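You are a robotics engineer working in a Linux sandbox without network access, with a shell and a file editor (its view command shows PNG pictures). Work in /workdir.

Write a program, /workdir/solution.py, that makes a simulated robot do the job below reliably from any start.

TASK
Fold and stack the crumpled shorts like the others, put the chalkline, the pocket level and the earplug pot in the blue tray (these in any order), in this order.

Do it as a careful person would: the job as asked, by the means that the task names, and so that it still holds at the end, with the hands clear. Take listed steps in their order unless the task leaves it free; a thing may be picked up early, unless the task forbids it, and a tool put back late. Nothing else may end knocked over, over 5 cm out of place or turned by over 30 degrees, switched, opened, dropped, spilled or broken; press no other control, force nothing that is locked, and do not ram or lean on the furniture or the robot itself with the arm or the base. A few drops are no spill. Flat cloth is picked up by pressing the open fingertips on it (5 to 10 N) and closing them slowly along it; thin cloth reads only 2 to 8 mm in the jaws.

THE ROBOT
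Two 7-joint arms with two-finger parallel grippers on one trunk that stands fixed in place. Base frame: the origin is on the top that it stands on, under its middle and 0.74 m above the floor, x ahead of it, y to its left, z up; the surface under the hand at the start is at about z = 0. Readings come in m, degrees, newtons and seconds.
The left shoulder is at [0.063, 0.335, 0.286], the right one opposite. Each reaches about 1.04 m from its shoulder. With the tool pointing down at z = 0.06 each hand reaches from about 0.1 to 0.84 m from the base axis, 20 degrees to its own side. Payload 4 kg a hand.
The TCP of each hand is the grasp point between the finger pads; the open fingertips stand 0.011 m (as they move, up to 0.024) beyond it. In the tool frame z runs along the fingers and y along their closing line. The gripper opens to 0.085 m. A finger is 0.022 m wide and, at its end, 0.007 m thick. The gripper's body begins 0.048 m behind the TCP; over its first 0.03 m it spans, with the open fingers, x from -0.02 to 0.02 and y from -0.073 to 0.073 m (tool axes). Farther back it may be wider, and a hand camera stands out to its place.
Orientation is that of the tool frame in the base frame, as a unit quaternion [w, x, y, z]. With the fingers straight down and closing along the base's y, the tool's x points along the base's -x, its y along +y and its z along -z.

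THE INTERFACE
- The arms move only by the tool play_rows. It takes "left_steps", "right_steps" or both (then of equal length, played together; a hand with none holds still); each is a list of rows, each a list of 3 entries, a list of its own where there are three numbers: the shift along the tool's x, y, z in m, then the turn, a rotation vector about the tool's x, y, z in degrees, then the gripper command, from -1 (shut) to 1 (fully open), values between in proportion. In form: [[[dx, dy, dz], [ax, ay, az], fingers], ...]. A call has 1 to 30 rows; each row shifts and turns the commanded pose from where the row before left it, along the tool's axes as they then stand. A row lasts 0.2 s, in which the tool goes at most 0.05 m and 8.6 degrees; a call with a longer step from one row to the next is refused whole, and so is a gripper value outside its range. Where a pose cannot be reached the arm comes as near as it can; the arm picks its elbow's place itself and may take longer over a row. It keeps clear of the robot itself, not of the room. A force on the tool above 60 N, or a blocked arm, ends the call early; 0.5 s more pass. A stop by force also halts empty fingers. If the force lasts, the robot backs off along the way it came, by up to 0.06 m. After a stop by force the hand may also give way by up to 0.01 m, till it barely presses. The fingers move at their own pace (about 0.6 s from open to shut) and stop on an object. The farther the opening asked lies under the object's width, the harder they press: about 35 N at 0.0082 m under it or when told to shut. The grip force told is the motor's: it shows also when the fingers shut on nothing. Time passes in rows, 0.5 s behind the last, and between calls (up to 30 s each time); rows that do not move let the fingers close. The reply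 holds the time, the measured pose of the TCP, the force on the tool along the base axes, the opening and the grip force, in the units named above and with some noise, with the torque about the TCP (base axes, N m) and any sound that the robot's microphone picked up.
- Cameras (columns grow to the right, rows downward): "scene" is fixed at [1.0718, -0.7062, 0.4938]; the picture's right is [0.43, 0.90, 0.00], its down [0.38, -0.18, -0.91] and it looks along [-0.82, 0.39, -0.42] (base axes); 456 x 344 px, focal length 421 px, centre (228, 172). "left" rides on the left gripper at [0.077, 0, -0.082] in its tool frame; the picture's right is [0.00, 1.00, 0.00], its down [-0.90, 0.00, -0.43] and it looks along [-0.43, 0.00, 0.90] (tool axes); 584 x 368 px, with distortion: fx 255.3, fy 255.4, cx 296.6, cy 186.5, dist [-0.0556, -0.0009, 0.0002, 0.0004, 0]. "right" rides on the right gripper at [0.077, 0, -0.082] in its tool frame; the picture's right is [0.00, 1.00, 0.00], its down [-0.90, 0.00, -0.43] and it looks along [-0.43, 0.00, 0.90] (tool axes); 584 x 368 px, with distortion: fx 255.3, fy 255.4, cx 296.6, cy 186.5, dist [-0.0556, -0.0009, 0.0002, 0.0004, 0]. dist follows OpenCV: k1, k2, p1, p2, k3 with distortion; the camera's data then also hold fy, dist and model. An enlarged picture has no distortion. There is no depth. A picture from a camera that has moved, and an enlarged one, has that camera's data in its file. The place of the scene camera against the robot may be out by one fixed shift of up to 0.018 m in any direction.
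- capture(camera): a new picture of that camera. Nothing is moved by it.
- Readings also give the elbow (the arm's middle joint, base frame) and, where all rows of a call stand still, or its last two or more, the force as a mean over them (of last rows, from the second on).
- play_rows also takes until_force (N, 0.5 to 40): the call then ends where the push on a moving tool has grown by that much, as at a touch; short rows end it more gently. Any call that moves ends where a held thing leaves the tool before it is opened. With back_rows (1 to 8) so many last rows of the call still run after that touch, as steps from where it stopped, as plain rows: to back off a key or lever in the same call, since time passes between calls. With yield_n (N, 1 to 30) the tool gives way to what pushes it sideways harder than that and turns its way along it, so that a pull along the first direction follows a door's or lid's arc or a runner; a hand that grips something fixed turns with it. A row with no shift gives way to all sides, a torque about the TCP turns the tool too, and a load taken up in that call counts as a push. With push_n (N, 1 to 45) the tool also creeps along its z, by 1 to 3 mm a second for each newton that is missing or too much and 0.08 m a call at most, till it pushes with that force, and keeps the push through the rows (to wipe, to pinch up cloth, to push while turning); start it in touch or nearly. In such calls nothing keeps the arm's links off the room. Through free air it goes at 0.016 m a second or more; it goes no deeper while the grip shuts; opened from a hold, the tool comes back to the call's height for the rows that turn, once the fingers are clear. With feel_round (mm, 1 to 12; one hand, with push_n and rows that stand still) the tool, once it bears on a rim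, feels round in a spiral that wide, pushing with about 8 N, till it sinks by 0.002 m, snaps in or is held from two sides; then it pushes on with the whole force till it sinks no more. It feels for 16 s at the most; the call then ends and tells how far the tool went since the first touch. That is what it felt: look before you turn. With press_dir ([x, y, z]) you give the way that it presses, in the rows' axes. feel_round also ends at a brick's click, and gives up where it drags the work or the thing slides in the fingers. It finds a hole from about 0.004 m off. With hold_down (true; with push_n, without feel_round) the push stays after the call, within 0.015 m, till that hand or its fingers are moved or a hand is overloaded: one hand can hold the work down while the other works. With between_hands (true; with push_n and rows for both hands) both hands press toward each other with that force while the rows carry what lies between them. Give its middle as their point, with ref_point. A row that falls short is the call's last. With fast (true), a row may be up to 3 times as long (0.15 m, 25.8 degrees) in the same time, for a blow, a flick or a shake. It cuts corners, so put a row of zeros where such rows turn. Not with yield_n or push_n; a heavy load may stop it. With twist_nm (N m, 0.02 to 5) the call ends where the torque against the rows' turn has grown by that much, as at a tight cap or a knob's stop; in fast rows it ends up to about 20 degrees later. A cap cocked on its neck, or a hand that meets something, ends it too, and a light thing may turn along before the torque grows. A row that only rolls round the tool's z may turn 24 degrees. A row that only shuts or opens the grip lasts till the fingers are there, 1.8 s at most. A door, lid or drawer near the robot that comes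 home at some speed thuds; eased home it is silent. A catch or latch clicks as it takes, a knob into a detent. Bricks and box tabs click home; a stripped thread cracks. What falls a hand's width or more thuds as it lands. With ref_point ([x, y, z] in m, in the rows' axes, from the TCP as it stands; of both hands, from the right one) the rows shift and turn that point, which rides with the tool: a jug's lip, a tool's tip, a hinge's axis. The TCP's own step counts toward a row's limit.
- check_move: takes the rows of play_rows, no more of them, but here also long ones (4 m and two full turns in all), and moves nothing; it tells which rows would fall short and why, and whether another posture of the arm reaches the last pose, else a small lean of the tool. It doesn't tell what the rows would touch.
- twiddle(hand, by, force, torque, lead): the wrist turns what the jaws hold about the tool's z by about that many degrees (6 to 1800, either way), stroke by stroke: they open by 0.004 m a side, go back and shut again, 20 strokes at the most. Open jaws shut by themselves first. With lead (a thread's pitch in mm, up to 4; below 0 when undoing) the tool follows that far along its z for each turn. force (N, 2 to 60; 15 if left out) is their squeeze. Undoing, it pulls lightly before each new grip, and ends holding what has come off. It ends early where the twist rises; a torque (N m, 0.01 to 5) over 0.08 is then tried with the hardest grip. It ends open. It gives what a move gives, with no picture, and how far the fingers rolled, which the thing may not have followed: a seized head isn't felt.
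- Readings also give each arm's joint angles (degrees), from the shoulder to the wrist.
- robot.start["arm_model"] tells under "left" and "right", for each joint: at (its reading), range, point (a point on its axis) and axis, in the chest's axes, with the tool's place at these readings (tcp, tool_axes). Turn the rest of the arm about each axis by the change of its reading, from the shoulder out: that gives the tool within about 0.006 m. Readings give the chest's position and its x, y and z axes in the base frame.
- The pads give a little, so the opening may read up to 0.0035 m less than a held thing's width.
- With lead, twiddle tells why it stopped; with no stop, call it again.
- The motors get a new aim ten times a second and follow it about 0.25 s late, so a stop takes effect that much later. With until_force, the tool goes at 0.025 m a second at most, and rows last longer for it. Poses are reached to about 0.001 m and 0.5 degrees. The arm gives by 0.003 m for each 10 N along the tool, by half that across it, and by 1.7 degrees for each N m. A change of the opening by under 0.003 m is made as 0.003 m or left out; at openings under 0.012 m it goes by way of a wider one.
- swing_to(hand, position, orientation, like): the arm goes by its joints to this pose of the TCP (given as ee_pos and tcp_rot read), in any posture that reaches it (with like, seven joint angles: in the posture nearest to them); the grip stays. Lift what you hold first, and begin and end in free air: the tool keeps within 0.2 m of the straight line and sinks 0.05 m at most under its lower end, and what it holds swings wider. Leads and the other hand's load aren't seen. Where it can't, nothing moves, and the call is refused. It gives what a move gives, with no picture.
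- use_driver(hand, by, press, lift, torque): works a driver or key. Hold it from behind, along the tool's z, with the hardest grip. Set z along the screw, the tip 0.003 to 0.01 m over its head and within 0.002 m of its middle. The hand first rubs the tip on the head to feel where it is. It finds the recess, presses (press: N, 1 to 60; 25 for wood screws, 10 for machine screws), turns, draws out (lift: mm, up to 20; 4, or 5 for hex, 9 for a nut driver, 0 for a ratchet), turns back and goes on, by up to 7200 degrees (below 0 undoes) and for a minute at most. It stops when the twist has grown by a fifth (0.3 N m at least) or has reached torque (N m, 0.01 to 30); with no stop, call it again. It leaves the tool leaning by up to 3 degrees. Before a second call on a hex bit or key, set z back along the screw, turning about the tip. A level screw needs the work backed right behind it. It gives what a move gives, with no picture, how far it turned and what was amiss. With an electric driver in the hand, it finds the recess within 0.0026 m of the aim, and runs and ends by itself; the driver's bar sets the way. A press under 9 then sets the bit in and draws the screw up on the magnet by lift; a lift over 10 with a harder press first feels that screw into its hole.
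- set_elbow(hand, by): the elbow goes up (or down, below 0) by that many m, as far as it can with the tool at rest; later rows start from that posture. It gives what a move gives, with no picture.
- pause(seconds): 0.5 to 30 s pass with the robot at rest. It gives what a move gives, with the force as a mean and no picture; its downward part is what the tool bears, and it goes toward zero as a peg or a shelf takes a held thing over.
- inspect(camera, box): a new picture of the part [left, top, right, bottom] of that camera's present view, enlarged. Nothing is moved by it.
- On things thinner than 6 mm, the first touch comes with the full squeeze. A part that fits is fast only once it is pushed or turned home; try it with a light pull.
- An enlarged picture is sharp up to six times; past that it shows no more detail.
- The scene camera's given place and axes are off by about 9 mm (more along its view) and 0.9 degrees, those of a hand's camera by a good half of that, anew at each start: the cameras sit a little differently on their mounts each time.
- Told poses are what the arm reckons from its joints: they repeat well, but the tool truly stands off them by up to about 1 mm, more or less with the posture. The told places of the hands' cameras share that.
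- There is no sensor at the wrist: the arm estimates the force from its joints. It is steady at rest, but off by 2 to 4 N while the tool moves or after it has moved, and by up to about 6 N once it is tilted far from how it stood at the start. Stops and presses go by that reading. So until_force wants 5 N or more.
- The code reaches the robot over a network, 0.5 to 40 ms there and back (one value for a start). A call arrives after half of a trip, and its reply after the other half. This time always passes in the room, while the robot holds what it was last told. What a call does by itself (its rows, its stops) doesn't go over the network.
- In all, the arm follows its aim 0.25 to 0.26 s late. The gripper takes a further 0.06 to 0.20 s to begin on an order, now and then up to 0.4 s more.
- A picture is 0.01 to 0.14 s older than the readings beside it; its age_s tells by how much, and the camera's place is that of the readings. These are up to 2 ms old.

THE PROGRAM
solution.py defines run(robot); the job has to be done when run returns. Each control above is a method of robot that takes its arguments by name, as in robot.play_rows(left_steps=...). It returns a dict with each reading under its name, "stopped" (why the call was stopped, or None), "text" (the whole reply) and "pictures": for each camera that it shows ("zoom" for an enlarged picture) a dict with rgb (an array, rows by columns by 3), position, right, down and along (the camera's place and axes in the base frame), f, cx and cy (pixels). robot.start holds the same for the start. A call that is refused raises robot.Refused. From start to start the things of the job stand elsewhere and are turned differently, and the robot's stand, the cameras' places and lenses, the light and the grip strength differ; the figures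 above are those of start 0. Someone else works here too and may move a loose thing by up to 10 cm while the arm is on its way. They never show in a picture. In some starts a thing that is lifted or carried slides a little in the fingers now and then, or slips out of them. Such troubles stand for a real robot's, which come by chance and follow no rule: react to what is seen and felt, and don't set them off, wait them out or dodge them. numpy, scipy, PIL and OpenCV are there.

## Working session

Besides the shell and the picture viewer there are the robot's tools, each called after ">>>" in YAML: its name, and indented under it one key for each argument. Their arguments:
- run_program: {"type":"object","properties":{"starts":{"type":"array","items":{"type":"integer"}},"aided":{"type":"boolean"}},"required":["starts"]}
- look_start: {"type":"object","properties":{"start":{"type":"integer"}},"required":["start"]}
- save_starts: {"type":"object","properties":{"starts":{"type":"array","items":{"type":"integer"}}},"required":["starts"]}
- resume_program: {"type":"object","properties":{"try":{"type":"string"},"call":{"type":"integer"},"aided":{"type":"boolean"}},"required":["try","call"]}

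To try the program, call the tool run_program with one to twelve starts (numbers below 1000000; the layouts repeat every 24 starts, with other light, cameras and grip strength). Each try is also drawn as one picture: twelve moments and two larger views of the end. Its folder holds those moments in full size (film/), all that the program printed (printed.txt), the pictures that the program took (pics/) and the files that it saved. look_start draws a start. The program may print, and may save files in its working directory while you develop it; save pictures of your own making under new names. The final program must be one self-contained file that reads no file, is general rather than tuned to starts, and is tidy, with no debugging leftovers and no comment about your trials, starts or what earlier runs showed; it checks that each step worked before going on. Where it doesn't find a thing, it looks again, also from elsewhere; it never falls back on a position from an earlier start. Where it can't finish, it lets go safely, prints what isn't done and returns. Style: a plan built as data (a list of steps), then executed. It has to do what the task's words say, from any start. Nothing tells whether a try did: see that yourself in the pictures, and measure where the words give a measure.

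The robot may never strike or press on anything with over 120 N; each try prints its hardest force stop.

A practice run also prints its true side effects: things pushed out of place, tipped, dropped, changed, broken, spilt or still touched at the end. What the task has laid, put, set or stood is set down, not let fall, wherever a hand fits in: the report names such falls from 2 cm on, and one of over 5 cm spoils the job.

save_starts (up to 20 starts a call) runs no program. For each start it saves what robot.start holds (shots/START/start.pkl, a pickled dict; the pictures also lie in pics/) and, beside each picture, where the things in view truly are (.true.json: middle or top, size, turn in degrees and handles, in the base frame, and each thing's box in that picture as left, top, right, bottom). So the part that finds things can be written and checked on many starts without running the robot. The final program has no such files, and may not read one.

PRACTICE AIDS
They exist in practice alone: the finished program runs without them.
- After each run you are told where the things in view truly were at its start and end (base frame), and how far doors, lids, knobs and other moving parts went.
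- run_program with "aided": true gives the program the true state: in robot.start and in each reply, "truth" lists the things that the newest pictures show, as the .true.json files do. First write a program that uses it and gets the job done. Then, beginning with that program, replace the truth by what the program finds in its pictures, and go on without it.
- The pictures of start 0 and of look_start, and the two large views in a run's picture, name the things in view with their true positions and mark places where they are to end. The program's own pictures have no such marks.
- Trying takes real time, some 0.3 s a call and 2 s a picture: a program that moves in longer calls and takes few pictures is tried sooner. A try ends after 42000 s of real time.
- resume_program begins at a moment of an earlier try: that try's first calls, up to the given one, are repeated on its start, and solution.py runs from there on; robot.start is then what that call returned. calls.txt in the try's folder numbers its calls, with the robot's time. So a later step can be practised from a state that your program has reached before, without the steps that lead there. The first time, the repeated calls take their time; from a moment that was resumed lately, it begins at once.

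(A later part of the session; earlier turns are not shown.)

```bash
cd /workdir; cat src/a_geometry.py src/b_camera.py src/c_map.py
```

```text
"""Folds the crumpled shorts onto the pile, then puts three small things in the blue tray.

Lengths are in m and angles in degrees, in the base frame: x ahead, y to the left, z up from the table.
"""
from collections import namedtuple
from contextlib import suppress

import cv2
import numpy as np
from scipy import ndimage as ndi
from scipy.spatial.transform import Rotation as Rot, Slerp

HANDS = ('left', 'right')
SHOULDER = {'left': np.array([0.063, 0.335, 0.286]), 'right': np.array([0.063, -0.335, 0.286])}
CAMERA = np.array([0.077, 0.0, -0.082])     # a hand's camera, in the tool's axes
CAMERA_TILT = 25.5
WIDE_OPEN = 0.085
HOVER = 0.2                                 # height of the fingertips for a last look, and for swings

# The shorts, laid flat.
WAIST = 0.37
BAND = 0.04                                 # from the waist's edge to the waistband's seam
LENGTH = 0.46
HEM = 0.255                                 # width of a leg
FLARE = 0.10                                # how much farther out a hem's corner lies than the waist's
SIDE = float(np.hypot(LENGTH, FLARE))
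HALF_WIDTHS = [0.04, 0.11, 0.21, 0.31], [0.185, 0.225, 0.26, 0.29]     # at these distances from the waist's edge
CROSS_FOLD = 0.268                          # from the waist's edge
FOLDED_THICKNESS = 0.016


class Trouble(Exception):
    """A step did not work; it may be tried again."""


class Unfolded(Trouble):
    """The shorts do not lie as the earlier steps should have left them."""


# ---------------------------------------------------------------- geometry

def unit(v):
    v = np.asarray(v, float)
    return v / (np.linalg.norm(v) + 1e-12)


def dist(a, b):
    return float(np.linalg.norm(np.asarray(a, float) - b))


def azimuth(v):
    return float(np.degrees(np.arctan2(v[1], v[0])))


def heading(angle):
    return np.array([np.cos(np.radians(angle)), np.sin(np.radians(angle))])


def left_of(v):
    return np.array([-v[1], v[0]])


def wrap(angle, span=360):
    return (angle + span / 2) % span - span / 2


def at(xy, z):
    return np.array([xy[0], xy[1], z], float)


def mix(a, b, share):
    return np.asarray(a, float) * (1 - share) + np.asarray(b, float) * share


def fit_line(points, way):
    """A point on the line through most of the points, and its direction, turned to run with way."""
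    line = cv2.fitLine(np.asarray(points, 'f4') * 1000, cv2.DIST_HUBER, 1.5, 0.01, 0.001).ravel().astype(float)
    return line[2:] / 1000, line[:2] * np.sign(line[:2] @ way)


def box_distances(points, centre, way, half_length, half_width):
    """The distances of points from a rectangle that lies along way; below zero inside it."""
    local = np.abs((points - centre) @ np.array([way, left_of(way)]).T) - [half_length, half_width]
    return np.linalg.norm(np.maximum(local, 0), axis=1) + np.minimum(local.max(1), 0)


# ---------------------------------------------------------------- pictures

# Corners of one open finger, in the tool's axes.
FINGER = np.array([(x * side, y, z) for side in (1, -1) for x, y, z in
                   [(0.012, 0.041, 0.012), (0.012, 0.051, 0.012), (0.014, 0.062, -0.02), (0.021, 0.075, -0.04),
                    (0.021, 0.030, -0.045), (0.021, 0.075, -0.065), (0.021, 0.020, -0.065)]])


class Picture:
    """A picture with its camera's place; mount is the correction of that place."""

    def __init__(self, data, mount=np.zeros(6)):
        self.rgb = np.ascontiguousarray(data['rgb'])
        self.K = np.array([[data['f'], 0, data['cx']], [0, data.get('fy', data['f']), data['cy']], [0, 0, 1.0]])
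        self.lens = np.array(data.get('dist', np.zeros(5)), float)
        self.told = (np.array(data['position'], float),
                     np.array([data['right'], data['down'], data['along']], float).T)
        self.eye, self.axes = self.placed(mount)
        self.logs = np.log(cv2.GaussianBlur(self.rgb.astype('f4'), (0, 0), 0.9) + 2)
        self.wood = self.table_colour()

    def placed(self, mount):
        eye, axes = self.told
        return eye + axes @ mount[3:], axes @ Rot.from_rotvec(mount[:3]).as_matrix()

    def pixels(self, points):
        """Columns and rows of base-frame points; far outside the picture for those behind the camera."""
        p = (np.asarray(points, float) - self.eye) @ self.axes
        u, v = (p[..., i] / np.maximum(p[..., 2], 1e-3) for i in (0, 1))
        r2 = u * u + v * v
        k1, k2, p1, p2 = self.lens[:4]
        s = 1 + k1 * r2 + k2 * r2 * r2
        col = (u * s + 2 * p1 * u * v + p2 * (r2 + 2 * u * u)) * self.K[0, 0] + self.K[0, 2]
        row = (v * s + 2 * p2 * u * v + p1 * (r2 + 2 * v * v)) * self.K[1, 1] + self.K[1, 2]
        return np.where(r2 > 3, -999, col), np.where(r2 > 3, -999, row)

    def table_colour(self):
        """The colour of the wood, to which other colours are referred."""
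        red, green, blue = np.moveaxis(self.logs, -1, 0)
        warm = (red - blue > 0.2) & (red - green < 0.5) & (green - blue < 0.8) & (self.rgb.max(-1) < 250)
        warm &= green >= np.percentile(green[warm], 50) if warm.any() else False
        return np.median(self.logs[warm], 0) if warm.any() else self.logs.mean((0, 1))

    def unhidden(self):
        """1 where the hand's own open fingers don't hide the view."""
        mask = np.ones(self.rgb.shape[:2], 'u1')
        eye, axes = self.told
        tool = axes @ Rot.from_euler('zx', (-90, CAMERA_TILT), degrees=True).as_matrix()
        for side in (1, -1):
            p = ((FINGER * [1, side, 1] - CAMERA) @ tool.T + eye - self.eye) @ self.axes
            hull = cv2.convexHull((p / p[:, 2:] @ self.K.T)[:, :2].astype('i4'))
            cv2.fillConvexPoly(mask, hull, 0)
        return cv2.erode(mask, np.ones((9, 9), 'u1'), borderValue=0)

    def rays(self, pixels):
        """Unit rays through pixels, in the camera's own axes."""
        uv = cv2.undistortPoints(np.asarray(pixels, float).reshape(-1, 1, 2), self.K, self.lens)[:, 0]
        rays = np.c_[uv, np.ones(len(uv))]
        return rays / np.linalg.norm(rays, axis=1, keepdims=True)


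def fit_mount(pictures):
    """How a hand camera sits off its told place (turn, shift), from features seen in several of its pictures."""
    sift = cv2.SIFT_create(1500, contrastThreshold=0.02)
    features = []
    for picture in pictures:
        grey = cv2.cvtColor(picture.rgb, cv2.COLOR_RGB2GRAY)
        keys, marks = sift.detectAndCompute(cv2.createCLAHE(2.0, (4, 4)).apply(grey), None)
        features.append((np.array([k.pt for k in keys]), marks))
    pairs = []
    for i, (where_i, marks_i) in enumerate(features):
        for j, (where_j, marks_j) in enumerate(features[:i]):
            found = [(a.queryIdx, a.trainIdx) for a, b in cv2.BFMatcher().knnMatch(marks_i, marks_j, k=2)
                     if a.distance < 0.78 * b.distance and dist(where_i[a.queryIdx], where_j[a.trainIdx]) > 4]
            if len(found) > 4 and dist(pictures[i].eye, pictures[j].eye) > 0.08:
                a, b = np.array(found).T
                pairs.append((i, j, pictures[i].rays(where_i[a]), pictures[j].rays(where_j[b])))

    def misses(mount):
        places = [picture.placed(mount) for picture in pictures]
        out = []
        for i, j, rays_i, rays_j in pairs:
            base = unit(places[j][0] - places[i][0])
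            a, b = rays_i @ places[i][1].T, rays_j @ places[j][1].T
            across_a, across_b = np.cross(base, a), np.cross(base, b)
            spread = np.sqrt((across_a ** 2).sum(1) + (across_b ** 2).sum(1) + 1e-4)
            out.append((across_a * b).sum(1) / spread * pictures[i].K[0, 0])
        return np.concatenate(out)

    mount = np.zeros(6)
    usual = np.array([0.008] * 3 + [0.005] * 3)
    for scale in np.geomspace(4, 0.4, 25) if pairs else []:
        now = misses(mount)
        slopes = np.stack([(misses(mount + 0.01 * step) - now) / 0.01 for step in np.diag(usual)], 1)
        weights = 1 / (scale * (1 + (now / scale) ** 2)) ** 2
        weighted = slopes.T * weights
        mount -= usual * np.linalg.solve(weighted @ slopes + np.eye(6), weighted @ now + mount / usual)
    return mount


class Map:
    """A picture laid on the level plane at height z; rows run along x and columns along y."""

    def __init__(self, picture, z, low, high, step=0.002):
        self.picture, self.low, self.step, self.z = picture, np.asarray(low, float), step, z
        x, y = np.meshgrid(*(np.arange(a, b, step) for a, b in zip(low, high)), indexing='ij')
        self.xy = np.stack([x, y], -1)
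        col, row = (a.astype('f4') for a in picture.pixels(np.stack([x, y, np.full_like(x, z)], -1)))
        self.seen = cv2.remap(picture.unhidden(), col, row, cv2.INTER_NEAREST) > 0
        logs = np.log(cv2.remap(picture.rgb, col, row, cv2.INTER_LINEAR) + 2.0)
        self.light = logs.mean(-1)
        logs = cv2.remap(picture.logs - picture.wood, col, row, cv2.INTER_LINEAR)
        self.red, self.blue, self.bright = logs[..., 0] - logs[..., 1], logs[..., 2] - logs[..., 1], logs[..., 1]

    def sample(self, layer, points):
        cells = (np.asarray(points, float) - self.low) / self.step
        return ndi.map_coordinates(layer.astype('f4'), np.moveaxis(cells, -1, 0), order=1)

    def inside(self, polygon, margin=0.0):
        cells = np.round((np.asarray(polygon) - self.low) / self.step)[:, ::-1].astype('i4')
        mask = cv2.fillPoly(np.zeros(self.seen.shape, 'u1'), [cells], 1)
        return cv2.distanceTransform(1 - mask, cv2.DIST_L2, 5) * self.step <= margin

    def wood(self):
        return self.seen & (np.abs(self.red) < 0.085) & (np.abs(self.blue) < 0.16) & (self.bright > -0.9)

    def cloth(self):
        blue = ndi.gaussian_filter(self.blue, 0.005 / self.step)        # evens out the sheen on folds
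        return self.seen & (self.red < -0.085) & (self.red + blue < -0.01) & (blue < 0.17)

    def orange(self):
        return (self.red > 0.24) & (self.blue < -0.22)

    def white(self):
        return (np.abs(self.red + 0.1) < 0.1) & (np.abs(self.blue - 0.22) < 0.13) & (self.bright > -0.45)

    def cut_off(self, patch):
        """Points, one for each millimetre or so, where a patch borders on what is not seen."""
        return self.xy[ndi.binary_dilation(patch, iterations=2) & ~self.seen]

    def patches(self, mask, least_area):
        """The connected patches of a mask, filled, the largest first."""
        labels, _ = ndi.label(ndi.binary_opening(mask, iterations=2))
        areas = np.bincount(labels.ravel())[1:] * self.step ** 2
        return [ndi.binary_fill_holes(labels == 1 + i) for i in np.argsort(-areas) if areas[i] >= least_area]

    def outline(self, patch):
        """Points 2 mm apart round a patch, counterclockwise."""
        cells = max(cv2.findContours(patch.astype('u1'), cv2.RETR_EXTERNAL, cv2.CHAIN_APPROX_NONE)[0], key=len)
        points = ndi.gaussian_filter1d(self.low + cells[:, 0, ::-1] * self.step, 1.0, axis=0, mode='wrap')
        if cv2.contourArea(points.astype('f4'), True) < 0:
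            points = points[::-1]
        loop = np.vstack([points, points[:1]])
        run = np.r_[0, np.cumsum(np.linalg.norm(np.diff(loop, axis=0), axis=1))]
        return np.stack([np.interp(np.arange(0, run[-1], 0.002), run, c) for c in loop.T], 1)
```

```bash
cd /workdir; cat src/d_cloth.py src/e_arms.py
```

```text
# ---------------------------------------------------------------- what the pictures show

Corner = namedtuple('Corner', 'tip inward angle index')
Pile = namedtuple('Pile', 'corner away outline')    # where its two folds meet; the way from waist to fold
Item = namedtuple('Item', 'centre way outline')
SEAM = 0.06                                         # the least darkening that counts as a seam


class Shape:
    """A piece of cloth as one picture shows it."""

    def __init__(self, view, patch):
        self.view, self.outline = view, view.outline(patch)
        self.area = patch.sum() * view.step ** 2
        self.middle = (self.outline.min(0) + self.outline.max(0)) / 2
        self.radius = float(np.linalg.norm(self.outline - self.middle, axis=1).max())
        self.cut = view.cut_off(patch)

    def corners(self, arm=14, widest=140):
        """The convex corners; arm is the number of outline points to either side that make one."""
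        def towards(far, near):
            way = np.roll(self.outline, -far, 0) - np.roll(self.outline, -near, 0)
            return np.degrees(np.arctan2(way[:, 1], way[:, 0]))

        blunt = (towards(-arm, 0) - towards(arm, 0)) % 360
        angle = (towards(-arm, -2) - towards(arm, 2)) % 360
        inward = towards(arm, 2) + angle / 2
        sharpest = (blunt == ndi.minimum_filter1d(blunt, 2 * arm + 1, mode='wrap')) & (blunt < widest)
        return [Corner(self.outline[i], heading(inward[i]), angle[i], i) for i in np.flatnonzero(sharpest)]

    def corner_near(self, point, within):
        near = [c for c in self.corners() if dist(c.tip, point) < within]
        return min(near, key=lambda c: dist(c.tip, point) + c.angle * 4e-4, default=None)

    def outermost(self, corner, within):
        """The corner with its tip where this outline reaches farthest out; None if that is not so near."""
        near = self.outline[np.linalg.norm(self.outline - corner.tip, axis=1) < within + 0.006]
        if not len(near):
            return None
        depth = near @ corner.inward
        tip = near[depth < depth.min() + 0.001].mean(0)
        return corner._replace(tip=tip) if dist(tip, corner.tip) < within else None

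    def between(self, first, second):
        """The outline counterclockwise from one corner to another."""
        return np.roll(self.outline, -first.index, 0)[:(second.index - first.index) % len(self.outline) + 1]

    def waist(self, sharp):
        """The two corners of the waistband, the left one first, if all of it lies free; sharp is a finer map."""
        found = []
        for first in self.corners():
            for second in self.corners():
                edge, span = self.between(first, second), dist(first.tip, second.tip)
                if WAIST - 0.04 < span < WAIST + 0.025 and len(edge) * 0.002 < 1.13 * span:
                    found.append((seam_along(sharp, edge), first, second))
        seam, first, second = max(found, key=lambda f: f[0], default=(0, None, None))
        if seam < SEAM:
            return None
        way = azimuth(second.tip - first.tip)
        ends = first._replace(inward=heading(way + 48)), second._replace(inward=heading(way + 132))
        return sorted((self.outermost(c, 0.05) or c for c in ends), key=lambda c: -c.tip[1])


def seam_along(view, edge):
    """How plainly the waistband's dark seam runs alongside a stretch of an outline."""
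    edge = ndi.gaussian_filter1d(edge, 4, axis=0, mode='nearest')
    along = edge[12:] - edge[:-12]
    inward = along[:, ::-1] * [-1, 1] / np.linalg.norm(along, axis=1, keepdims=True)
    depths = np.arange(BAND - 0.016, BAND + 0.03, 0.001)
    light = view.sample(view.light, edge[6:-6, None] + inward[:, None] * depths[:, None])
    light = ndi.uniform_filter1d(light, 13, axis=0)
    return float(np.median((np.minimum(light[:, :-8], light[:, 8:]) - light[:, 4:-4]).max(1)))


def as_pile(shape):
    """The shape as a pile of folded shorts, or None if it lacks the two straight, square folds."""
    for corner in shape.corners(40, 105):
        if corner.inward @ heading(135) > 0.9:
            run = np.roll(shape.outline, -corner.index, 0)
            cross, centre = run[8:115], run[-115:-8]
            (p, across), (q, away) = fit_line(cross, [0, 1]), fit_line(centre, [1, 0])
            bent = np.abs(np.r_[(cross - p) @ left_of(across), (centre - q) @ left_of(away)])
            if np.percentile(bent, 85) < 0.004 and abs(across @ away) < 0.1:
                meeting = q + away * ((p - q) @ left_of(across)) / (away @ left_of(across))
                return Pile(meeting, unit(away - left_of(across)), shape.outline)
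    return None


def table_edge(view):
    """How far ahead the table ends."""
    top = ndi.binary_opening(view.wood() | view.cloth(), np.ones((15, 15)))
    ends = [np.flatnonzero(column)[-1] for column in top.T if column.any()]
    return float(view.low[0] + np.median(ends) * view.step)


class Kind(namedtuple('Kind', 'name length width height')):
    """One of the small things, with its size as it lies."""

    def colours(self, view):
        if self.name == 'chalkline':
            return (view.red > 0.5) & (view.blue > -0.12)
        if self.name == 'pocket level':
            return (view.blue < -0.42) & (view.red < 0.2)
        white = ndi.binary_opening(view.white(), iterations=round(0.002 / view.step))
        return ndi.binary_closing(view.orange() | white, iterations=round(0.006 / view.step))

    def find(self, view):
        """The patch of this thing's colours that is most nearly of its size, or None."""
        found = []
        for patch in view.patches(self.colours(view) & view.seen, 0.4 * self.length * self.width):
            outline = view.outline(patch)
            centre, sides, turn = cv2.minAreaRect((outline * 1000).astype('f4'))
            misfit = abs(np.log(max(sides) / 1000 / self.length)) + abs(np.log(min(sides) / 1000 / self.width))
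            lit = self is not POT or (view.orange() | (view.bright > 0))[patch].mean() > 0.4
            if misfit < 0.75 and lit and len(view.cut_off(patch)) < 12:
                found.append((misfit, Item(np.array(centre) / 1000, self.way(view, patch), outline)))
        return min(found, key=lambda f: f[0], default=(0, None))[1]

    def way(self, view, patch):
        """The direction in which the thing lies; None for a pot that stands."""
        if self.length > self.width:
            return np.linalg.eigh(np.cov(view.xy[patch].T))[1][:, 1]
        body = view.orange() & patch
        if body.sum() < 0.5 * patch.sum():
            return None
        return heading(cv2.minAreaRect((view.xy[body] * 1000).astype('f4'))[2])


CHALKLINE = Kind('chalkline', 0.082, 0.050, 0.028)
LEVEL = Kind('pocket level', 0.090, 0.032, 0.020)
POT = Kind('earplug pot', 0.042, 0.042, 0.040)
KINDS = (CHALKLINE, LEVEL, POT)
TRAY_RIM, TRAY_FLOOR, TRAY_WALL = 0.049, 0.013, 0.005


class Tray(namedtuple('Tray', 'centre way half')):
    """The tray; half holds half its inner length and width."""

    @classmethod
    def find(cls, view):
        blue = ndi.binary_opening(view.seen & (view.blue > 0.42) & (view.red < -0.24))
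        for patch in view.patches(ndi.binary_dilation(blue, iterations=12), 0.025):
            centre, sides, turn = cv2.minAreaRect((view.xy[blue & patch] * 1000).astype('f4'))
            half = np.array(sorted(sides, reverse=True)) / 2000 - TRAY_WALL
            if len(view.cut_off(blue & patch)) < 20:
                return cls(np.array(centre) / 1000, heading(turn + 90 * (sides[1] > sides[0])), half)
        return None

    def point(self, along, across):
        return self.centre + self.way * along + left_of(self.way) * across

    def walls(self, out=0.0):
        ends = [self.point(*((self.half + out) * signs)) for signs in ((1, 1), (-1, 1), (-1, -1), (1, -1), (1, 1))]
        return np.concatenate([np.linspace(a, b, 40) for a, b in zip(ends, ends[1:])])

    def holds(self, item):
        return bool(box_distances(item.outline, self.centre, self.way, *self.half).max() < TRAY_WALL + 0.002)


# ---------------------------------------------------------------- the arms

Pose = namedtuple('Pose', 'tcp axes yaw')           # yaw: the direction in which the camera stands out
UPPER_ARM, FOREARM, WRIST = 0.421, 0.314, 0.31


def tool_axes(yaw, lean=(0, 0)):
    """The tool's axes with the fingers down, then leaned so that they point toward +x and +y by these angles."""
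    tilt = Rot.from_rotvec([lean[1], -lean[0], 0], degrees=True)
    return (tilt * Rot.from_euler('z', yaw, degrees=True)).as_matrix() @ np.diag([1.0, -1.0, -1.0])


def fingertip(opening):
    """How far the fingertips stand beyond the TCP."""
    return float(np.interp(opening, [0.025, 0.04, 0.06, 0.085], [0.024, 0.0228, 0.019, 0.011]))


def outward(hand, point):
    return azimuth(np.asarray(point[:2]) - SHOULDER[hand][:2])


def reaches(hand, pose):
    wrist = pose.tcp - WRIST * pose.axes[:, 2] - SHOULDER[hand]
    span = np.linalg.norm(wrist)
    if not 0.285 < span < 0.712:
        return False
    along = (UPPER_ARM ** 2 - FOREARM ** 2 + span ** 2) / (2 * span)
    up = unit([0, 0, 1] - wrist * wrist[2] / span ** 2)
    elbow = along * wrist / span + np.sqrt(UPPER_ARM ** 2 - along ** 2) * up
    return unit(wrist - elbow) @ pose.axes[:, 2] > np.cos(np.radians(104))


def pose_at(tip, yaw, lean=(0, 0), opening=0.0, back=0.0):
    """The pose with the fingertips at tip, or so far back from it along the fingers."""
    axes = tool_axes(yaw, lean)
    return Pose(np.asarray(tip, float) - (fingertip(opening) + back) * axes[:, 2], axes, yaw)


def reach_to(hand, tip, yaw, lean=(0, 0), way=None, opening=0.0, back=0.0):
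    """Like pose_at, but leaned further (along way, else outward) only as far as it must be."""
    way = heading(outward(hand, tip)) if way is None else way
    for more in sorted(range(-60, 100), key=abs):
        pose = pose_at(tip, yaw, lean + way * more, opening, back)
        if reaches(hand, pose):
            return pose
    raise Trouble(f'the {hand} hand cannot reach {np.round(tip, 2)}')


def free_pose(hand, tip, yaw):
    """Like reach_to, but an arm that crosses close in front of the trunk keeps its wrist out ahead."""
    crossing = np.clip(-10 * np.sign(SHOULDER[hand][1]) * tip[1], 0, 1)
    return reach_to(hand, tip, yaw, np.array([crossing * np.interp(tip[0], [0.1, 0.28], [-32, 0]), 0]))


def lowest_at(pose, opening, height):
    """The pose raised or lowered till the lowest edge of the fingers, so far open, is at a height."""
    lowest = pose.tcp[2] - np.abs(pose.axes[2]) @ [0.011, opening / 2 + 0.007, fingertip(opening)]
    return pose._replace(tcp=pose.tcp + [0, 0, height - lowest])


def yaws_across(hand, point, closing):
    """The yaws within the wrist's range at which the fingers close along the direction closing."""
    out = outward(hand, point)
    return [out + turn for turn in (wrap(closing + side - out) for side in (90, -90)) if abs(turn) < 155]


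class Arms:
    def __init__(self, robot):
        self.robot, self.readings = robot, robot.start
        self.opening = dict.fromkeys(HANDS, WIDE_OPEN)
        self.yaw = dict.fromkeys(HANDS, 0.0)
        self.mount = {hand: np.zeros(6) for hand in HANDS}

    def call(self, control, **arguments):
        reply = getattr(self.robot, control)(**arguments)
        if 'left_ee_pos' in reply:
            self.readings = reply
        return reply

    def pose(self, hand):
        w, x, y, z = self.readings[hand + '_tcp_rot']
        return Pose(np.array(self.readings[hand + '_ee_pos'], float), Rot.from_quat([x, y, z, w]).as_matrix(),
                    self.yaw[hand])

    def tip(self, hand):
        pose = self.pose(hand)
        return pose.tcp + fingertip(self.width(hand)) * pose.axes[:, 2]

    def width(self, hand):
        return self.readings[hand + '_width']

    def row(self, hand, shift=(0.0, 0.0, 0.0), turn=(0.0, 0.0, 0.0)):
        return [list(map(float, shift)), list(map(float, turn)), 2 * float(self.opening[hand]) / WIDE_OPEN - 1]

    def play(self, rows, **options):
        """Plays the rows of each hand. True if they ended at a touch that was asked for."""
        for first in range(0, len(next(iter(rows.values()))), 30):
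            steps = {hand + '_steps': rows[hand][first:first + 30] for hand in rows}
            stopped = self.call('play_rows', **steps, **options)['stopped']
            if stopped and 'until_force' in options and 'force' in stopped:
                return True
            if stopped:
                raise Trouble(stopped)
        return False

    def move(self, paths, speed=0.22, **options):
        """Takes each hand through its list of poses, all hands in step. True if it ended at a touch."""
        paths = {hand: [self.pose(hand), *poses] for hand, poses in paths.items()}
        places = {hand: np.array([p.tcp for p in poses]) for hand, poses in paths.items()}
        turns = {hand: Rot.from_matrix([p.axes for p in poses]) for hand, poses in paths.items()}
        needs = [np.linalg.norm(np.diff(p, axis=0), axis=1) / (0.2 * speed) for p in places.values()]
        needs += [np.degrees((r[:-1].inv() * r[1:]).magnitude()) / 8.2 for r in turns.values()]
        knots = np.r_[0, np.cumsum(np.max(needs, 0) + 1e-4)]
        times = np.linspace(0, knots[-1], int(np.ceil(knots[-1])) + 1)
        rows = {}
        for hand in paths:
            place = np.stack([np.interp(times, knots, c) for c in places[hand].T], 1)
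            turn = Slerp(knots, turns[hand])(times)
            back = turn[:-1].inv()
            steps = zip(back.apply(np.diff(place, axis=0)), (back * turn[1:]).as_rotvec(degrees=True))
            rows[hand] = [self.row(hand, *step) for step in steps]
            self.yaw[hand] = paths[hand][-1].yaw
        touched = self.play(rows, **options)
        for hand in paths:
            if not touched and dist(self.pose(hand).tcp, places[hand][-1]) > 0.025:
                raise Trouble(f'the {hand} arm fell short')
        return touched

    def route(self, hand, stops):
        """Poses that take the fingertips from where they are through the stops, each a (point, yaw)."""
        stops = [(self.tip(hand), self.yaw[hand]), *stops]
        return [free_pose(hand, mix(a, b, share), float(mix(yaw_a, yaw_b, share)))
                for (a, yaw_a), (b, yaw_b) in zip(stops, stops[1:]) for share in (0.25, 0.5, 0.75, 1)]

    def shifted(self, hand, by):
        pose = self.pose(hand)
        return pose._replace(tcp=pose.tcp + by)

    def fingers(self, hands, opening, rows=2):
        self.opening.update(dict.fromkeys(hands, opening))
        self.play({hand: [self.row(hand)] * rows for hand in hands})

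    def withdraw(self, hands, height=HOVER):
        """Draws empty hands back along their fingers and up to a height, and opens them."""
        paths = {}
        for hand in hands:
            back = self.shifted(hand, [0, 0, 0.03] - 0.04 * self.pose(hand).axes[:, 2])
            tip = back.tcp + 0.024 * back.axes[:, 2]
            paths[hand] = [back, free_pose(hand, at(tip, max(height, tip[2])), back.yaw)]
        self.move(paths)
        self.fingers(hands, WIDE_OPEN)

    def swing(self, hand, pose):
        """Goes through free air to a pose, with the elbow up and the joints well within their ranges."""
        side = 1 if hand == 'right' else -1
        out = outward(hand, pose.tcp - WRIST * pose.axes[:, 2])
        x, y, z, w = Rot.from_matrix(pose.axes).as_quat().tolist()
        like = [side * out, 30, 0, 80, 0, 70, side * float(np.clip(wrap(pose.yaw - out), -170, 170))]
        reply = self.call('swing_to', hand=hand, position=pose.tcp.tolist(), orientation=[w, x, y, z], like=like)
        self.yaw[hand] = pose.yaw
        if reply['stopped']:
            raise Trouble(reply['stopped'])

    def picture(self, hand):
        return Picture(self.call('capture', camera=hand)['pictures'][hand], self.mount[hand])

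    def enlarged(self, hand, picture, points):
        """The part of the hand's present view, which the picture shows, that holds the points."""
        pixels, size = np.stack(picture.pixels(points), 1), picture.rgb.shape[1::-1]
        box = np.r_[np.maximum(pixels.min(0) - 6, 0), np.minimum(pixels.max(0) + 6, size)].astype(int).tolist()
        return Picture(self.call('inspect', camera=hand, box=box)['pictures']['zoom'], self.mount[hand])

    def look(self, hand, place, height, yaws=(0, 40, -40, 80, -80, 130, -130), tilts=(10, 0, 22)):
        """A picture from above a place; tilt is the angle by which the camera looks back toward its hand."""
        for yaw in yaws:
            for tilt in tilts:
                axes = tool_axes(yaw, heading(yaw) * (CAMERA_TILT - tilt))
                pose = Pose(at(place, height) - axes @ CAMERA, axes, yaw)
                if reaches(hand, pose) and abs(wrap(yaw - outward(hand, place))) < 150:
                    try:
                        self.swing(hand, pose)
                    except self.robot.Refused:
                        continue
                    return self.picture(hand)
        raise Trouble(f'the {hand} camera cannot get over {np.round(place, 2)}')
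```

```bash
cd /workdir; cat src/f_job.py src/g_fold.py
```

```text
# ---------------------------------------------------------------- the job's state, and looking

# Views that calibrate a hand's camera: distance from the middle of its side of the table, yaw, slant.
SURVEY = [(0.45, 70, 5), (0.60, 0, 20), (0.45, -70, 5), (0.36, 0, -18), (0.66, 0, 8)]
SIDE_MIDDLE = {'left': np.array([0.5, 0.17, 0.0]), 'right': np.array([0.5, -0.52, 0.0])}
PILE_TOP = 0.026                # height of the outline that a pile shows from above
ASIDE = {'left': ([0.42, 0.52, 0.30], 0), 'right': ([0.42, -0.58, 0.30], 0)}


class Job:
    """What has been seen so far, and the looking that keeps it up to date."""

    def __init__(self, robot):
        self.arms = Arms(robot)
        self.pile = self.tray = self.edge = None
        self.shorts_at = None           # the middle of the shorts
        self.lane = None                # y of the line along which they are spread
        self.held_last = None           # where the corner by which they last hung was let go
        self.waist = None               # the ends of the waistband, once it lies free
        self.waist_corner = None        # the waist's outer corner once they are folded lengthwise
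        self.hangs = 0
        self.items = {}

    def step_aside(self, hand):
        pose = reach_to(hand, *ASIDE[hand])
        if dist(self.arms.pose(hand).tcp, pose.tcp) > 0.03:
            self.arms.swing(hand, pose)

    def shapes(self, picture, z, centre, reach):
        """The pieces of cloth round a place, apart from the pile, the largest first."""
        view = Map(picture, z, np.asarray(centre) - reach, np.asarray(centre) + reach)
        cloth = view.cloth() & ~view.inside(self.pile.outline, 0.008)
        return [Shape(view, patch) for patch in view.patches(cloth, 0.002)]

    def see_shorts(self, height=0.6, back=0.02):
        """The shorts from above; where they are not wholly in view, it looks again from elsewhere."""
        self.step_aside('left')
        place = self.shorts_at
        for _ in range(3):
            tilt = 12 - np.degrees(np.arctan2(back, height))
            picture = self.arms.look('right', place - [back, 0], height, tilts=(tilt, tilt - 10, tilt + 10))
            shapes = [s for s in self.shapes(picture, 0.006, place, 0.5) if s.area > 0.02]
            if shapes:
                self.shorts_at = shapes[0].middle
                if len(shapes[0].cut) < 30:
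                    return shapes[0]
                place = mix(self.shorts_at, shapes[0].cut.mean(0), 0.2)
            height = min(height + 0.1, 0.64)
        raise Unfolded('the shorts are not wholly in view')

    def close_up(self, hand, picture, points, z):
        """A finer map of the part of the hand's present view, which the picture shows, that holds the points."""
        zoom = self.arms.enlarged(hand, picture, np.c_[points, np.full(len(points), z)])
        return Map(zoom, z, points.min(0), points.max(0), 0.001)

    def see_waist(self, shorts):
        """The ends of the waistband, if it lies free, while the camera still stands over the shorts."""
        return shorts.waist(self.close_up('right', shorts.view.picture, shorts.outline, shorts.view.z))

    def see_corner(self, hand, corner):
        """The corner once more, from where the hand hovers over it; None if it is not there."""
        shapes = self.shapes(self.arms.picture(hand), 0.005, corner.tip, 0.14)
        return next(filter(None, (shape.outermost(corner, 0.022) for shape in shapes)), None)

    def see_pile(self):
        """The pile from above. Where other cloth touches it, the rest of its outline tells that it has stayed."""
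        middle = self.pile.outline.mean(0)
        for shift, height in ((0.0, 0.45), (-0.05, 0.55)):
            picture = self.arms.look('left', middle + [shift, -0.03], height)
            piles = find_piles(picture)
            if piles:
                self.pile = min(piles, key=lambda p: dist(p.corner, self.pile.corner))
                return picture
            view = Map(picture, PILE_TOP, middle - 0.3, middle + 0.3)
            inner, outer = (view.sample(view.cloth(), mix(middle, self.pile.outline, size)) for size in (0.95, 1.05))
            if np.mean(inner - outer > 0.5) > 0.7:
                return picture
        raise Trouble('the pile is not seen')


def find_piles(picture):
    view = Map(picture, PILE_TOP, [0.1, -0.6], [0.9, 0.8])
    piles = [as_pile(Shape(view, patch)) for patch in view.patches(view.cloth(), 0.04)]
    return [pile for pile in piles if pile]


def find_things(picture):
    view = Map(picture, 0.026, [0.03, -0.5], [0.6, 0.6])
    found = {kind: kind.find(view) for kind in KINDS}
    return {kind: item for kind, item in found.items() if item}


def survey(job):
    """Calibrates both cameras and finds the pile, the shorts, the table's edge and room to spread the shorts."""
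    arms, pictures = job.arms, {hand: [] for hand in HANDS}
    for hand in HANDS:
        for distance, yaw, slant in SURVEY:
            tilt = Rot.from_euler('y', -slant, degrees=True).as_matrix()
            axes = tilt @ tool_axes(yaw, heading(yaw) * CAMERA_TILT)
            arms.swing(hand, Pose(SIDE_MIDDLE[hand] + distance * tilt[:, 2] - axes @ CAMERA, axes, yaw))
            pictures[hand].append(arms.picture(hand))
        arms.mount[hand] = fit_mount(pictures[hand])
        for picture in pictures[hand]:
            picture.eye, picture.axes = picture.placed(arms.mount[hand])
        job.step_aside(hand)
    piles = [pile for picture in pictures['left'][::-1] + pictures['right'][::-1] for pile in find_piles(picture)]
    if not piles:
        raise Trouble('no pile of folded shorts is seen')
    job.pile = piles[0]
    job.edge = table_edge(Map(job.see_pile(), 0.0, job.pile.corner - 0.2, job.pile.corner + 0.25))
    shapes = [s for picture in pictures['right'] for s in job.shapes(picture, 0.03, SIDE_MIDDLE['right'][:2], 0.5)]
    if not shapes:
        raise Trouble('no crumpled shorts are seen')
    job.shorts_at = max(shapes, key=lambda s: s.area).middle
    job.items = find_things(arms.look('left', job.pile.corner - [0.38, -0.05], 0.5))
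    job.lane = job.pile.corner[1] - WAIST / 2 - FLARE - 0.052
    for x, y in (item.outline.T for item in job.items.values()):
        job.lane = min(job.lane, float(np.min(y - np.interp(x - job.edge + 0.49, *HALF_WIDTHS) - 0.015)))


# ---------------------------------------------------------------- folding

Pinch = namedtuple('Pinch', 'place closing yaw opening', defaults=(0.04,))
# For each time that the shorts are hung by one corner: whether it is the one held before, and where the way into
# the cloth from that corner is turned to. The first is right for a corner that sticks out of a heap.
HANGS = [(False, 236), (True, -55), (True, -160)] + [(False, -100), (True, -45), (True, -180)] * 3
# Ways to take up all four layers at the open side: opening, depth from the edge.
SIDE_PINCHES = [(0.07, 0.028), (0.085, 0.035), (0.085, 0.025)]
# The hands' way while they spread the shorts: distance beyond the table's edge, height, turn of the corners.
SPREADING = [(0.05, 0.48, 0), (0.06, 0.12, 0), (-0.05, 0.07, 20), (-0.48, 0.012, 45)]
LETTING_GO = 0.035              # opening at which pinched cloth is free


def corner_pinch(hand, corner, yaw):
    """Closes along the corner's middle line, one finger on the table and one on the cloth."""
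    place, closing = corner.tip + 0.012 * corner.inward, azimuth(corner.inward)
    return Pinch(place, closing, min(yaws_across(hand, place, closing), key=lambda y: abs(y - yaw)))


def pinch_pose(hand, pinch, height):
    """The pose of a pinch with the lowest edge of the open fingers at a height."""
    pose = reach_to(hand, at(pinch.place, 0.005), pinch.yaw, way=heading(pinch.yaw), opening=pinch.opening)
    return lowest_at(pose, pinch.opening, height)


def hover(job, pinches):
    for hand, pinch in pinches.items():
        job.arms.swing(hand, reach_to(hand, at(pinch.place, 0.0), pinch.yaw, opening=WIDE_OPEN, back=HOVER))


def take_up(job, pinches, surface=0.0, push=7):
    """Presses the open fingertips on the cloth and shuts them along it."""
    arms = job.arms
    arms.opening.update({hand: pinch.opening for hand, pinch in pinches.items()})
    arms.move({hand: [pinch_pose(hand, p, surface + z) for z in (0.08, 0.03)] for hand, p in pinches.items()})
    arms.move({hand: [pinch_pose(hand, p, surface + 0.008)] for hand, p in pinches.items()}, speed=0.1)
    rows = {hand: [arms.row(hand, (1e-4 * way, 0, 0)) for way in (1, -1)] for hand in pinches}
    arms.opening.update(dict.fromkeys(pinches, 0.0))
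    arms.play({hand: rows[hand] + [arms.row(hand, (1e-4 * way, 0, 0)) for way in (1, -1, 1, -1)] for hand in pinches},
              push_n=push)
    check_hold(job, pinches)


def check_hold(job, hands):
    for hand in hands:
        if job.arms.width(hand) < 0.0008:
            raise Trouble(f'the {hand} hand holds no cloth')


def take_corners(job, corners, yaws):
    """Hovers over corners, makes sure that they are still there and pinches them."""
    hover(job, {hand: corner_pinch(hand, corner, yaws[hand]) for hand, corner in corners.items()})
    seen = {hand: job.see_corner(hand, corner) for hand, corner in corners.items()}
    if None in seen.values():
        raise Trouble('a corner of the shorts is no longer where it was seen')
    take_up(job, {hand: corner_pinch(hand, corner, yaws[hand]) for hand, corner in seen.items()})


def carry(job, stops, speed=0.2):
    """Carries pinched cloth through each hand's stops."""
    job.arms.move({hand: job.arms.route(hand, stops[hand]) for hand in stops}, speed)
    check_hold(job, stops)


def release(job, hands):
    job.arms.fingers(hands, LETTING_GO, rows=3)
    job.arms.withdraw(hands)


def draw_taut(job, most):
    """Moves the hands apart till the cloth between them pulls, and gives their distance."""
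    arms = job.arms
    apart = arms.tip('left') - arms.tip('right')
    more = unit(apart) * (most - np.linalg.norm(apart)) / 2
    arms.move({'left': [arms.shifted('left', more)], 'right': [arms.shifted('right', -more)]}, 0.025, until_force=6)
    check_hold(job, HANDS)
    return dist(arms.tip('left'), arms.tip('right'))


def corner_to_hang_by(job, shorts, same):
    """The corner held before, or else the squarest one that lies on the table, which is where two views agree."""
    if same and (again := shorts.outermost(Corner(job.held_last, heading(-90), 90, 0), 0.07)):
        return again
    height = min(0.2 + 1.35 * shorts.radius, 0.6)
    first, second = (job.see_shorts(height, back).corners(10) for back in (0.0, 0.12))
    if not first or not second:
        raise Trouble('the shorts show no corner')
    pairs = [(c, min(second, key=lambda d: dist(c.tip, d.tip))) for c in first]
    pairs = [p for p in pairs if job.held_last is None or dist(p[0].tip, job.held_last) > 0.07] or pairs
    return min(pairs, key=lambda p: abs((p[0].angle + p[1].angle) / 2 - 90) + 2000 * dist(p[0].tip, p[1].tip))[0]


def hang_out(job, shorts, same, twist):
    """Lifts the shorts by one corner till they hang free, turns them and trails them onto the table."""
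    arms = job.arms
    corner = corner_to_hang_by(job, shorts, same)
    take_corners(job, {'right': corner}, {'right': azimuth(corner.inward) - 90})
    end = job.held_last = np.array([job.edge - 0.24, job.pile.corner[1] - 0.09])
    job.shorts_at = end - [0, 0.295]
    path = [at(end - [0, short], z) for short, z in ((0.56, 0.66), (0.38, 0.31), (0.06, 0.05), (0, 0.012))]
    yaw = arms.yaw['right'] + twist - azimuth(corner.inward)
    yaw = outward('right', path[0]) + wrap(yaw - outward('right', path[0]) - 40) + 40
    job.hangs += 1
    stops = [(point, outward('right', point) + np.clip(yaw - outward('right', point), -171, 171)) for point in path]
    carry(job, {'right': [(arms.tip('right') + [-0.02, 0.02, 0.15], arms.yaw['right']), *stops]}, speed=0.24)
    release(job, ['right'])


def free_waistband(job):
    """Hangs the shorts out, again and again, till both ends of the waistband can be pinched."""
    while True:
        shorts = job.see_shorts()
        job.waist = job.see_waist(shorts)
        if job.waist:
            return
        if job.hangs == len(HANGS):
            raise Trouble('the waistband does not come free')
        hang_out(job, shorts, *HANGS[job.hangs])


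def spread(job):
    """Hangs the shorts by both waist corners and draws them flat over the table's edge. The right hand holds on."""
    arms = job.arms
    waist, job.waist = job.waist or job.see_waist(job.see_shorts()), None
    if not waist:
        raise Unfolded('the waistband does not lie free')
    job.step_aside('right')
    take_corners(job, dict(zip(HANDS, waist)), {'left': -40, 'right': -100})
    side = {'left': 1, 'right': -1}
    job.shorts_at = np.array([job.edge - 0.25, job.lane])
    carry(job, {hand: [(arms.tip(hand) + [0, 0, 0.1], arms.yaw[hand]),
                       ([job.edge - 0.1, job.lane + side[hand] * 0.15, 0.52], -90)] for hand in HANDS}, speed=0.24)
    span = min(draw_taut(job, WAIST + 0.01), WAIST - 0.01) - 0.006
    carry(job, {hand: [([job.edge + x, job.lane + side[hand] * span / 2, z], -90 - side[hand] * turn)
                       for x, z, turn in SPREADING] for hand in HANDS})
    if span < WAIST - 0.055:
        raise Unfolded('the hands did not hold the ends of the waistband')


def join_waist_corners(job):
    """Lets go of the left waist corner and lays the right one on it."""
    arms = job.arms
    if arms.opening['right'] > 0:
        raise Unfolded('the waistband has been let go')
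    pinched = arms.tip('left')[:2]
    job.waist_corner = pinched + 0.016 * heading(135)
    job.shorts_at = job.waist_corner + [0.23, -0.11]
    release(job, ['left'])
    job.step_aside('left')
    lay_corner(job, pinched - [0.004, 0.016], 90, 0.1, heading(135))


def lay_corner(job, goal, turn, height, outward_way):
    """Carries the corner in the right hand in a low arc to a goal, turning it on the way, and lets it go.

    The open fingers leave outward just over the cloth, and so turn down the tip that was pinched.
    """
    arms = job.arms
    start, yaw = arms.tip('right'), arms.yaw['right']
    carry(job, {'right': [(at(mix(start[:2], goal, share), z), yaw + turn * share)
                          for share, z in ((0.28, height), (0.7, height + 0.01), (1, 0.017))]})
    arms.fingers(['right'], LETTING_GO, rows=3)
    sweep = [arms.pose('right'), *arms.route('right', [(at(goal + 0.045 * outward_way, 0.017), yaw + turn)])]
    arms.move({'right': [lowest_at(pose, LETTING_GO, 0.015) for pose in sweep]}, speed=0.08)
    arms.withdraw(['right'])


def hem_corners(job, shorts):
    """The hem corners, outer and inner, of the leg that lies underneath, and the outer one of the leg on top."""
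    waist = job.waist_corner
    ends = [c for c in shorts.corners(14, 125) if SIDE - 0.07 < dist(c.tip, waist) < SIDE + 0.05]
    ends.sort(key=lambda c: azimuth(c.tip - waist))
    if len(ends) < 3 or dist(ends[-1].tip, waist + [LENGTH, FLARE]) > 0.1:
        raise Unfolded('the legs do not lie side by side')
    upper, *inner, lower = ends
    if all(abs(dist(c.tip, upper.tip) - HEM) > 0.04 for c in inner):
        raise Unfolded('the upper leg does not lie flat')
    return lower, min(inner, key=lambda c: abs(dist(c.tip, lower.tip) - HEM + 0.04)), upper


def stroke_out(job, outer, inner):
    """Strokes outward across the lower leg, to turn back its side where that lies folded over."""
    arms, across = job.arms, unit(outer.tip - inner.tip)
    closing = azimuth(across) - 90
    far = min(HEM - 0.025 - dist(outer.tip, inner.tip), job.pile.corner[1] - 0.055 - outer.tip[1])
    strokes = [Pinch(outer.tip + 0.085 * left_of(across) + out * across, closing, closing + 90, WIDE_OPEN)
               for out in (-0.11, far)]
    hover(job, {'right': strokes[0]})
    arms.move({'right': [pinch_pose('right', strokes[0], z) for z in (0.08, 0.02)]})
    arms.move({'right': [pinch_pose('right', stroke, 0.006) for stroke in strokes]}, speed=0.08)
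    arms.withdraw(['right'])


def join_hems(job):
    """Lays the hem corner of the upper leg on that of the lower one, once that leg lies at its full width."""
    for _ in range(3):
        lower, inner, upper = hem_corners(job, job.see_shorts())
        if dist(lower.tip, inner.tip) > HEM - 0.03:
            break
        stroke_out(job, lower, inner)
    else:
        raise Unfolded('the lower leg stays folded over')
    turn = wrap(azimuth(lower.inward) + 180 - azimuth(upper.inward))
    take_corners(job, {'right': upper}, {'right': 30})
    job.shorts_at = job.waist_corner + [LENGTH / 2, -0.05]
    lay_corner(job, lower.tip + [-0.008, 0.005], turn, 0.12, -lower.inward)


def measure_half(job, shorts):
    """The way down the legs, and the two ends of the line where the lengthwise fold is to be folded across."""
    outline, waist = shorts.outline, job.waist_corner
    outer, inner = (shorts.corner_near(waist - [0, y], 0.06) for y in (0, WAIST / 2))
    if not outer or not inner or not 0.088 < shorts.area < 0.135:
        raise Unfolded('the shorts do not lie folded lengthwise')
    point, way = fit_line(np.roll(outline, -inner.index, 0)[10:130], [1, 0])
    along, across = ((outline - point) @ np.array([way, left_of(way)]).T).T
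    along -= np.percentile(along[(across > 0.02) & (across < 0.16) & (along < 0)], 30)
    if not (LENGTH - 0.04 < along.max() < LENGTH + 0.04 and 0.24 < np.ptp(across) < 0.33):
        raise Unfolded('the lengthwise fold is not of the right size')
    line = np.flatnonzero(np.abs(along - CROSS_FOLD) < 0.004)
    return way, outline[line[np.argmin(across[line])]], outline[line[np.argmax(across[line])]]


def stack(job):
    """Lifts the half-folded shorts at the cross fold and lays them on the pile, legs under and waist on top."""
    arms = job.arms
    job.step_aside('right')
    job.see_pile()
    for opening, depth in SIDE_PINCHES:
        way, closed_end, open_end = measure_half(job, job.see_shorts())
        across = left_of(way)
        pinches = {}
        for hand, place, yaw, wide in (('left', open_end - depth * across, -45, opening),
                                       ('right', closed_end + 0.02 * across, -90, 0.05)):
            yaw = min(yaws_across(hand, place, azimuth(way)), key=lambda y: abs(y - yaw))
            pinches[hand] = Pinch(place, azimuth(way), yaw, wide)
        hover(job, dict(reversed(pinches.items())))
        take_up(job, pinches, surface=0.004)
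        if arms.width('left') > 0.0048:
            break
        release(job, HANDS)
    else:
        raise Trouble('not all layers come up at the open side')
    lay_on_pile(job, azimuth(way), (arms.tip('right')[:2] - closed_end) @ across)


def lay_on_pile(job, lay, margin):
    """Lays the shorts, held at the cross fold, on the pile; margin is from the right hand to the centre fold."""
    arms, pile = job.arms, job.pile
    top = 2 * FOLDED_THICKNESS
    offsets = {'right': margin, 'left': margin + dist(arms.tip('left'), arms.tip('right'))}
    path = [(0.28, 0.31), (0.275, 0.245), (0.23, 0.175), (0.05, 0.03), (0.015, 0.016)]
    stops = {}
    for hand in HANDS:
        end = pile.corner + left_of(pile.away) * offsets[hand] - pile.away * 0.008 * (hand == 'left')
        yaw = arms.yaw[hand] + azimuth(pile.away) - lay
        stops[hand] = [(arms.tip(hand) + [0, 0, 0.3], arms.yaw[hand])]
        stops[hand] += [(at(end - pile.away * short, top + z), yaw) for short, z in path]
    carry(job, {hand: stops[hand][:2] for hand in HANDS})
    carry(job, {hand: stops[hand][2:] for hand in HANDS}, speed=0.15)
    release(job, HANDS)


def faults_on_pile(job):
    """How far the shorts stand out over the pile, and how plainly their waistband's seam lies where the pile's does."""
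    pile, middle = job.pile, job.pile.outline.mean(0)
    picture = job.arms.look('left', middle + [0, -0.03], 0.45)
    view = Map(picture, PILE_TOP + FOLDED_THICKNESS, middle - 0.3, middle + 0.3)
    cloth = [patch for patch in view.patches(view.cloth(), 0.03) if view.sample(patch, [middle])[0] > 0.5]
    if not cloth:
        raise Trouble('the pile is not seen')
    hull = cv2.convexHull((pile.outline * 1000).astype('f4'))
    standing_out = max(-cv2.pointPolygonTest(hull, point.tolist(), True) for point in view.outline(cloth[0]) * 1000)
    band = pile.corner - CROSS_FOLD * pile.away + np.arange(0.16, 0.02, -0.002)[:, None] * left_of(pile.away)
    return standing_out / 1000, seam_along(job.close_up('left', picture, pile.outline, PILE_TOP + 2 * FOLDED_THICKNESS), band)


def check_stack(job):
    job.step_aside('right')
    faults_on_pile(job)
```

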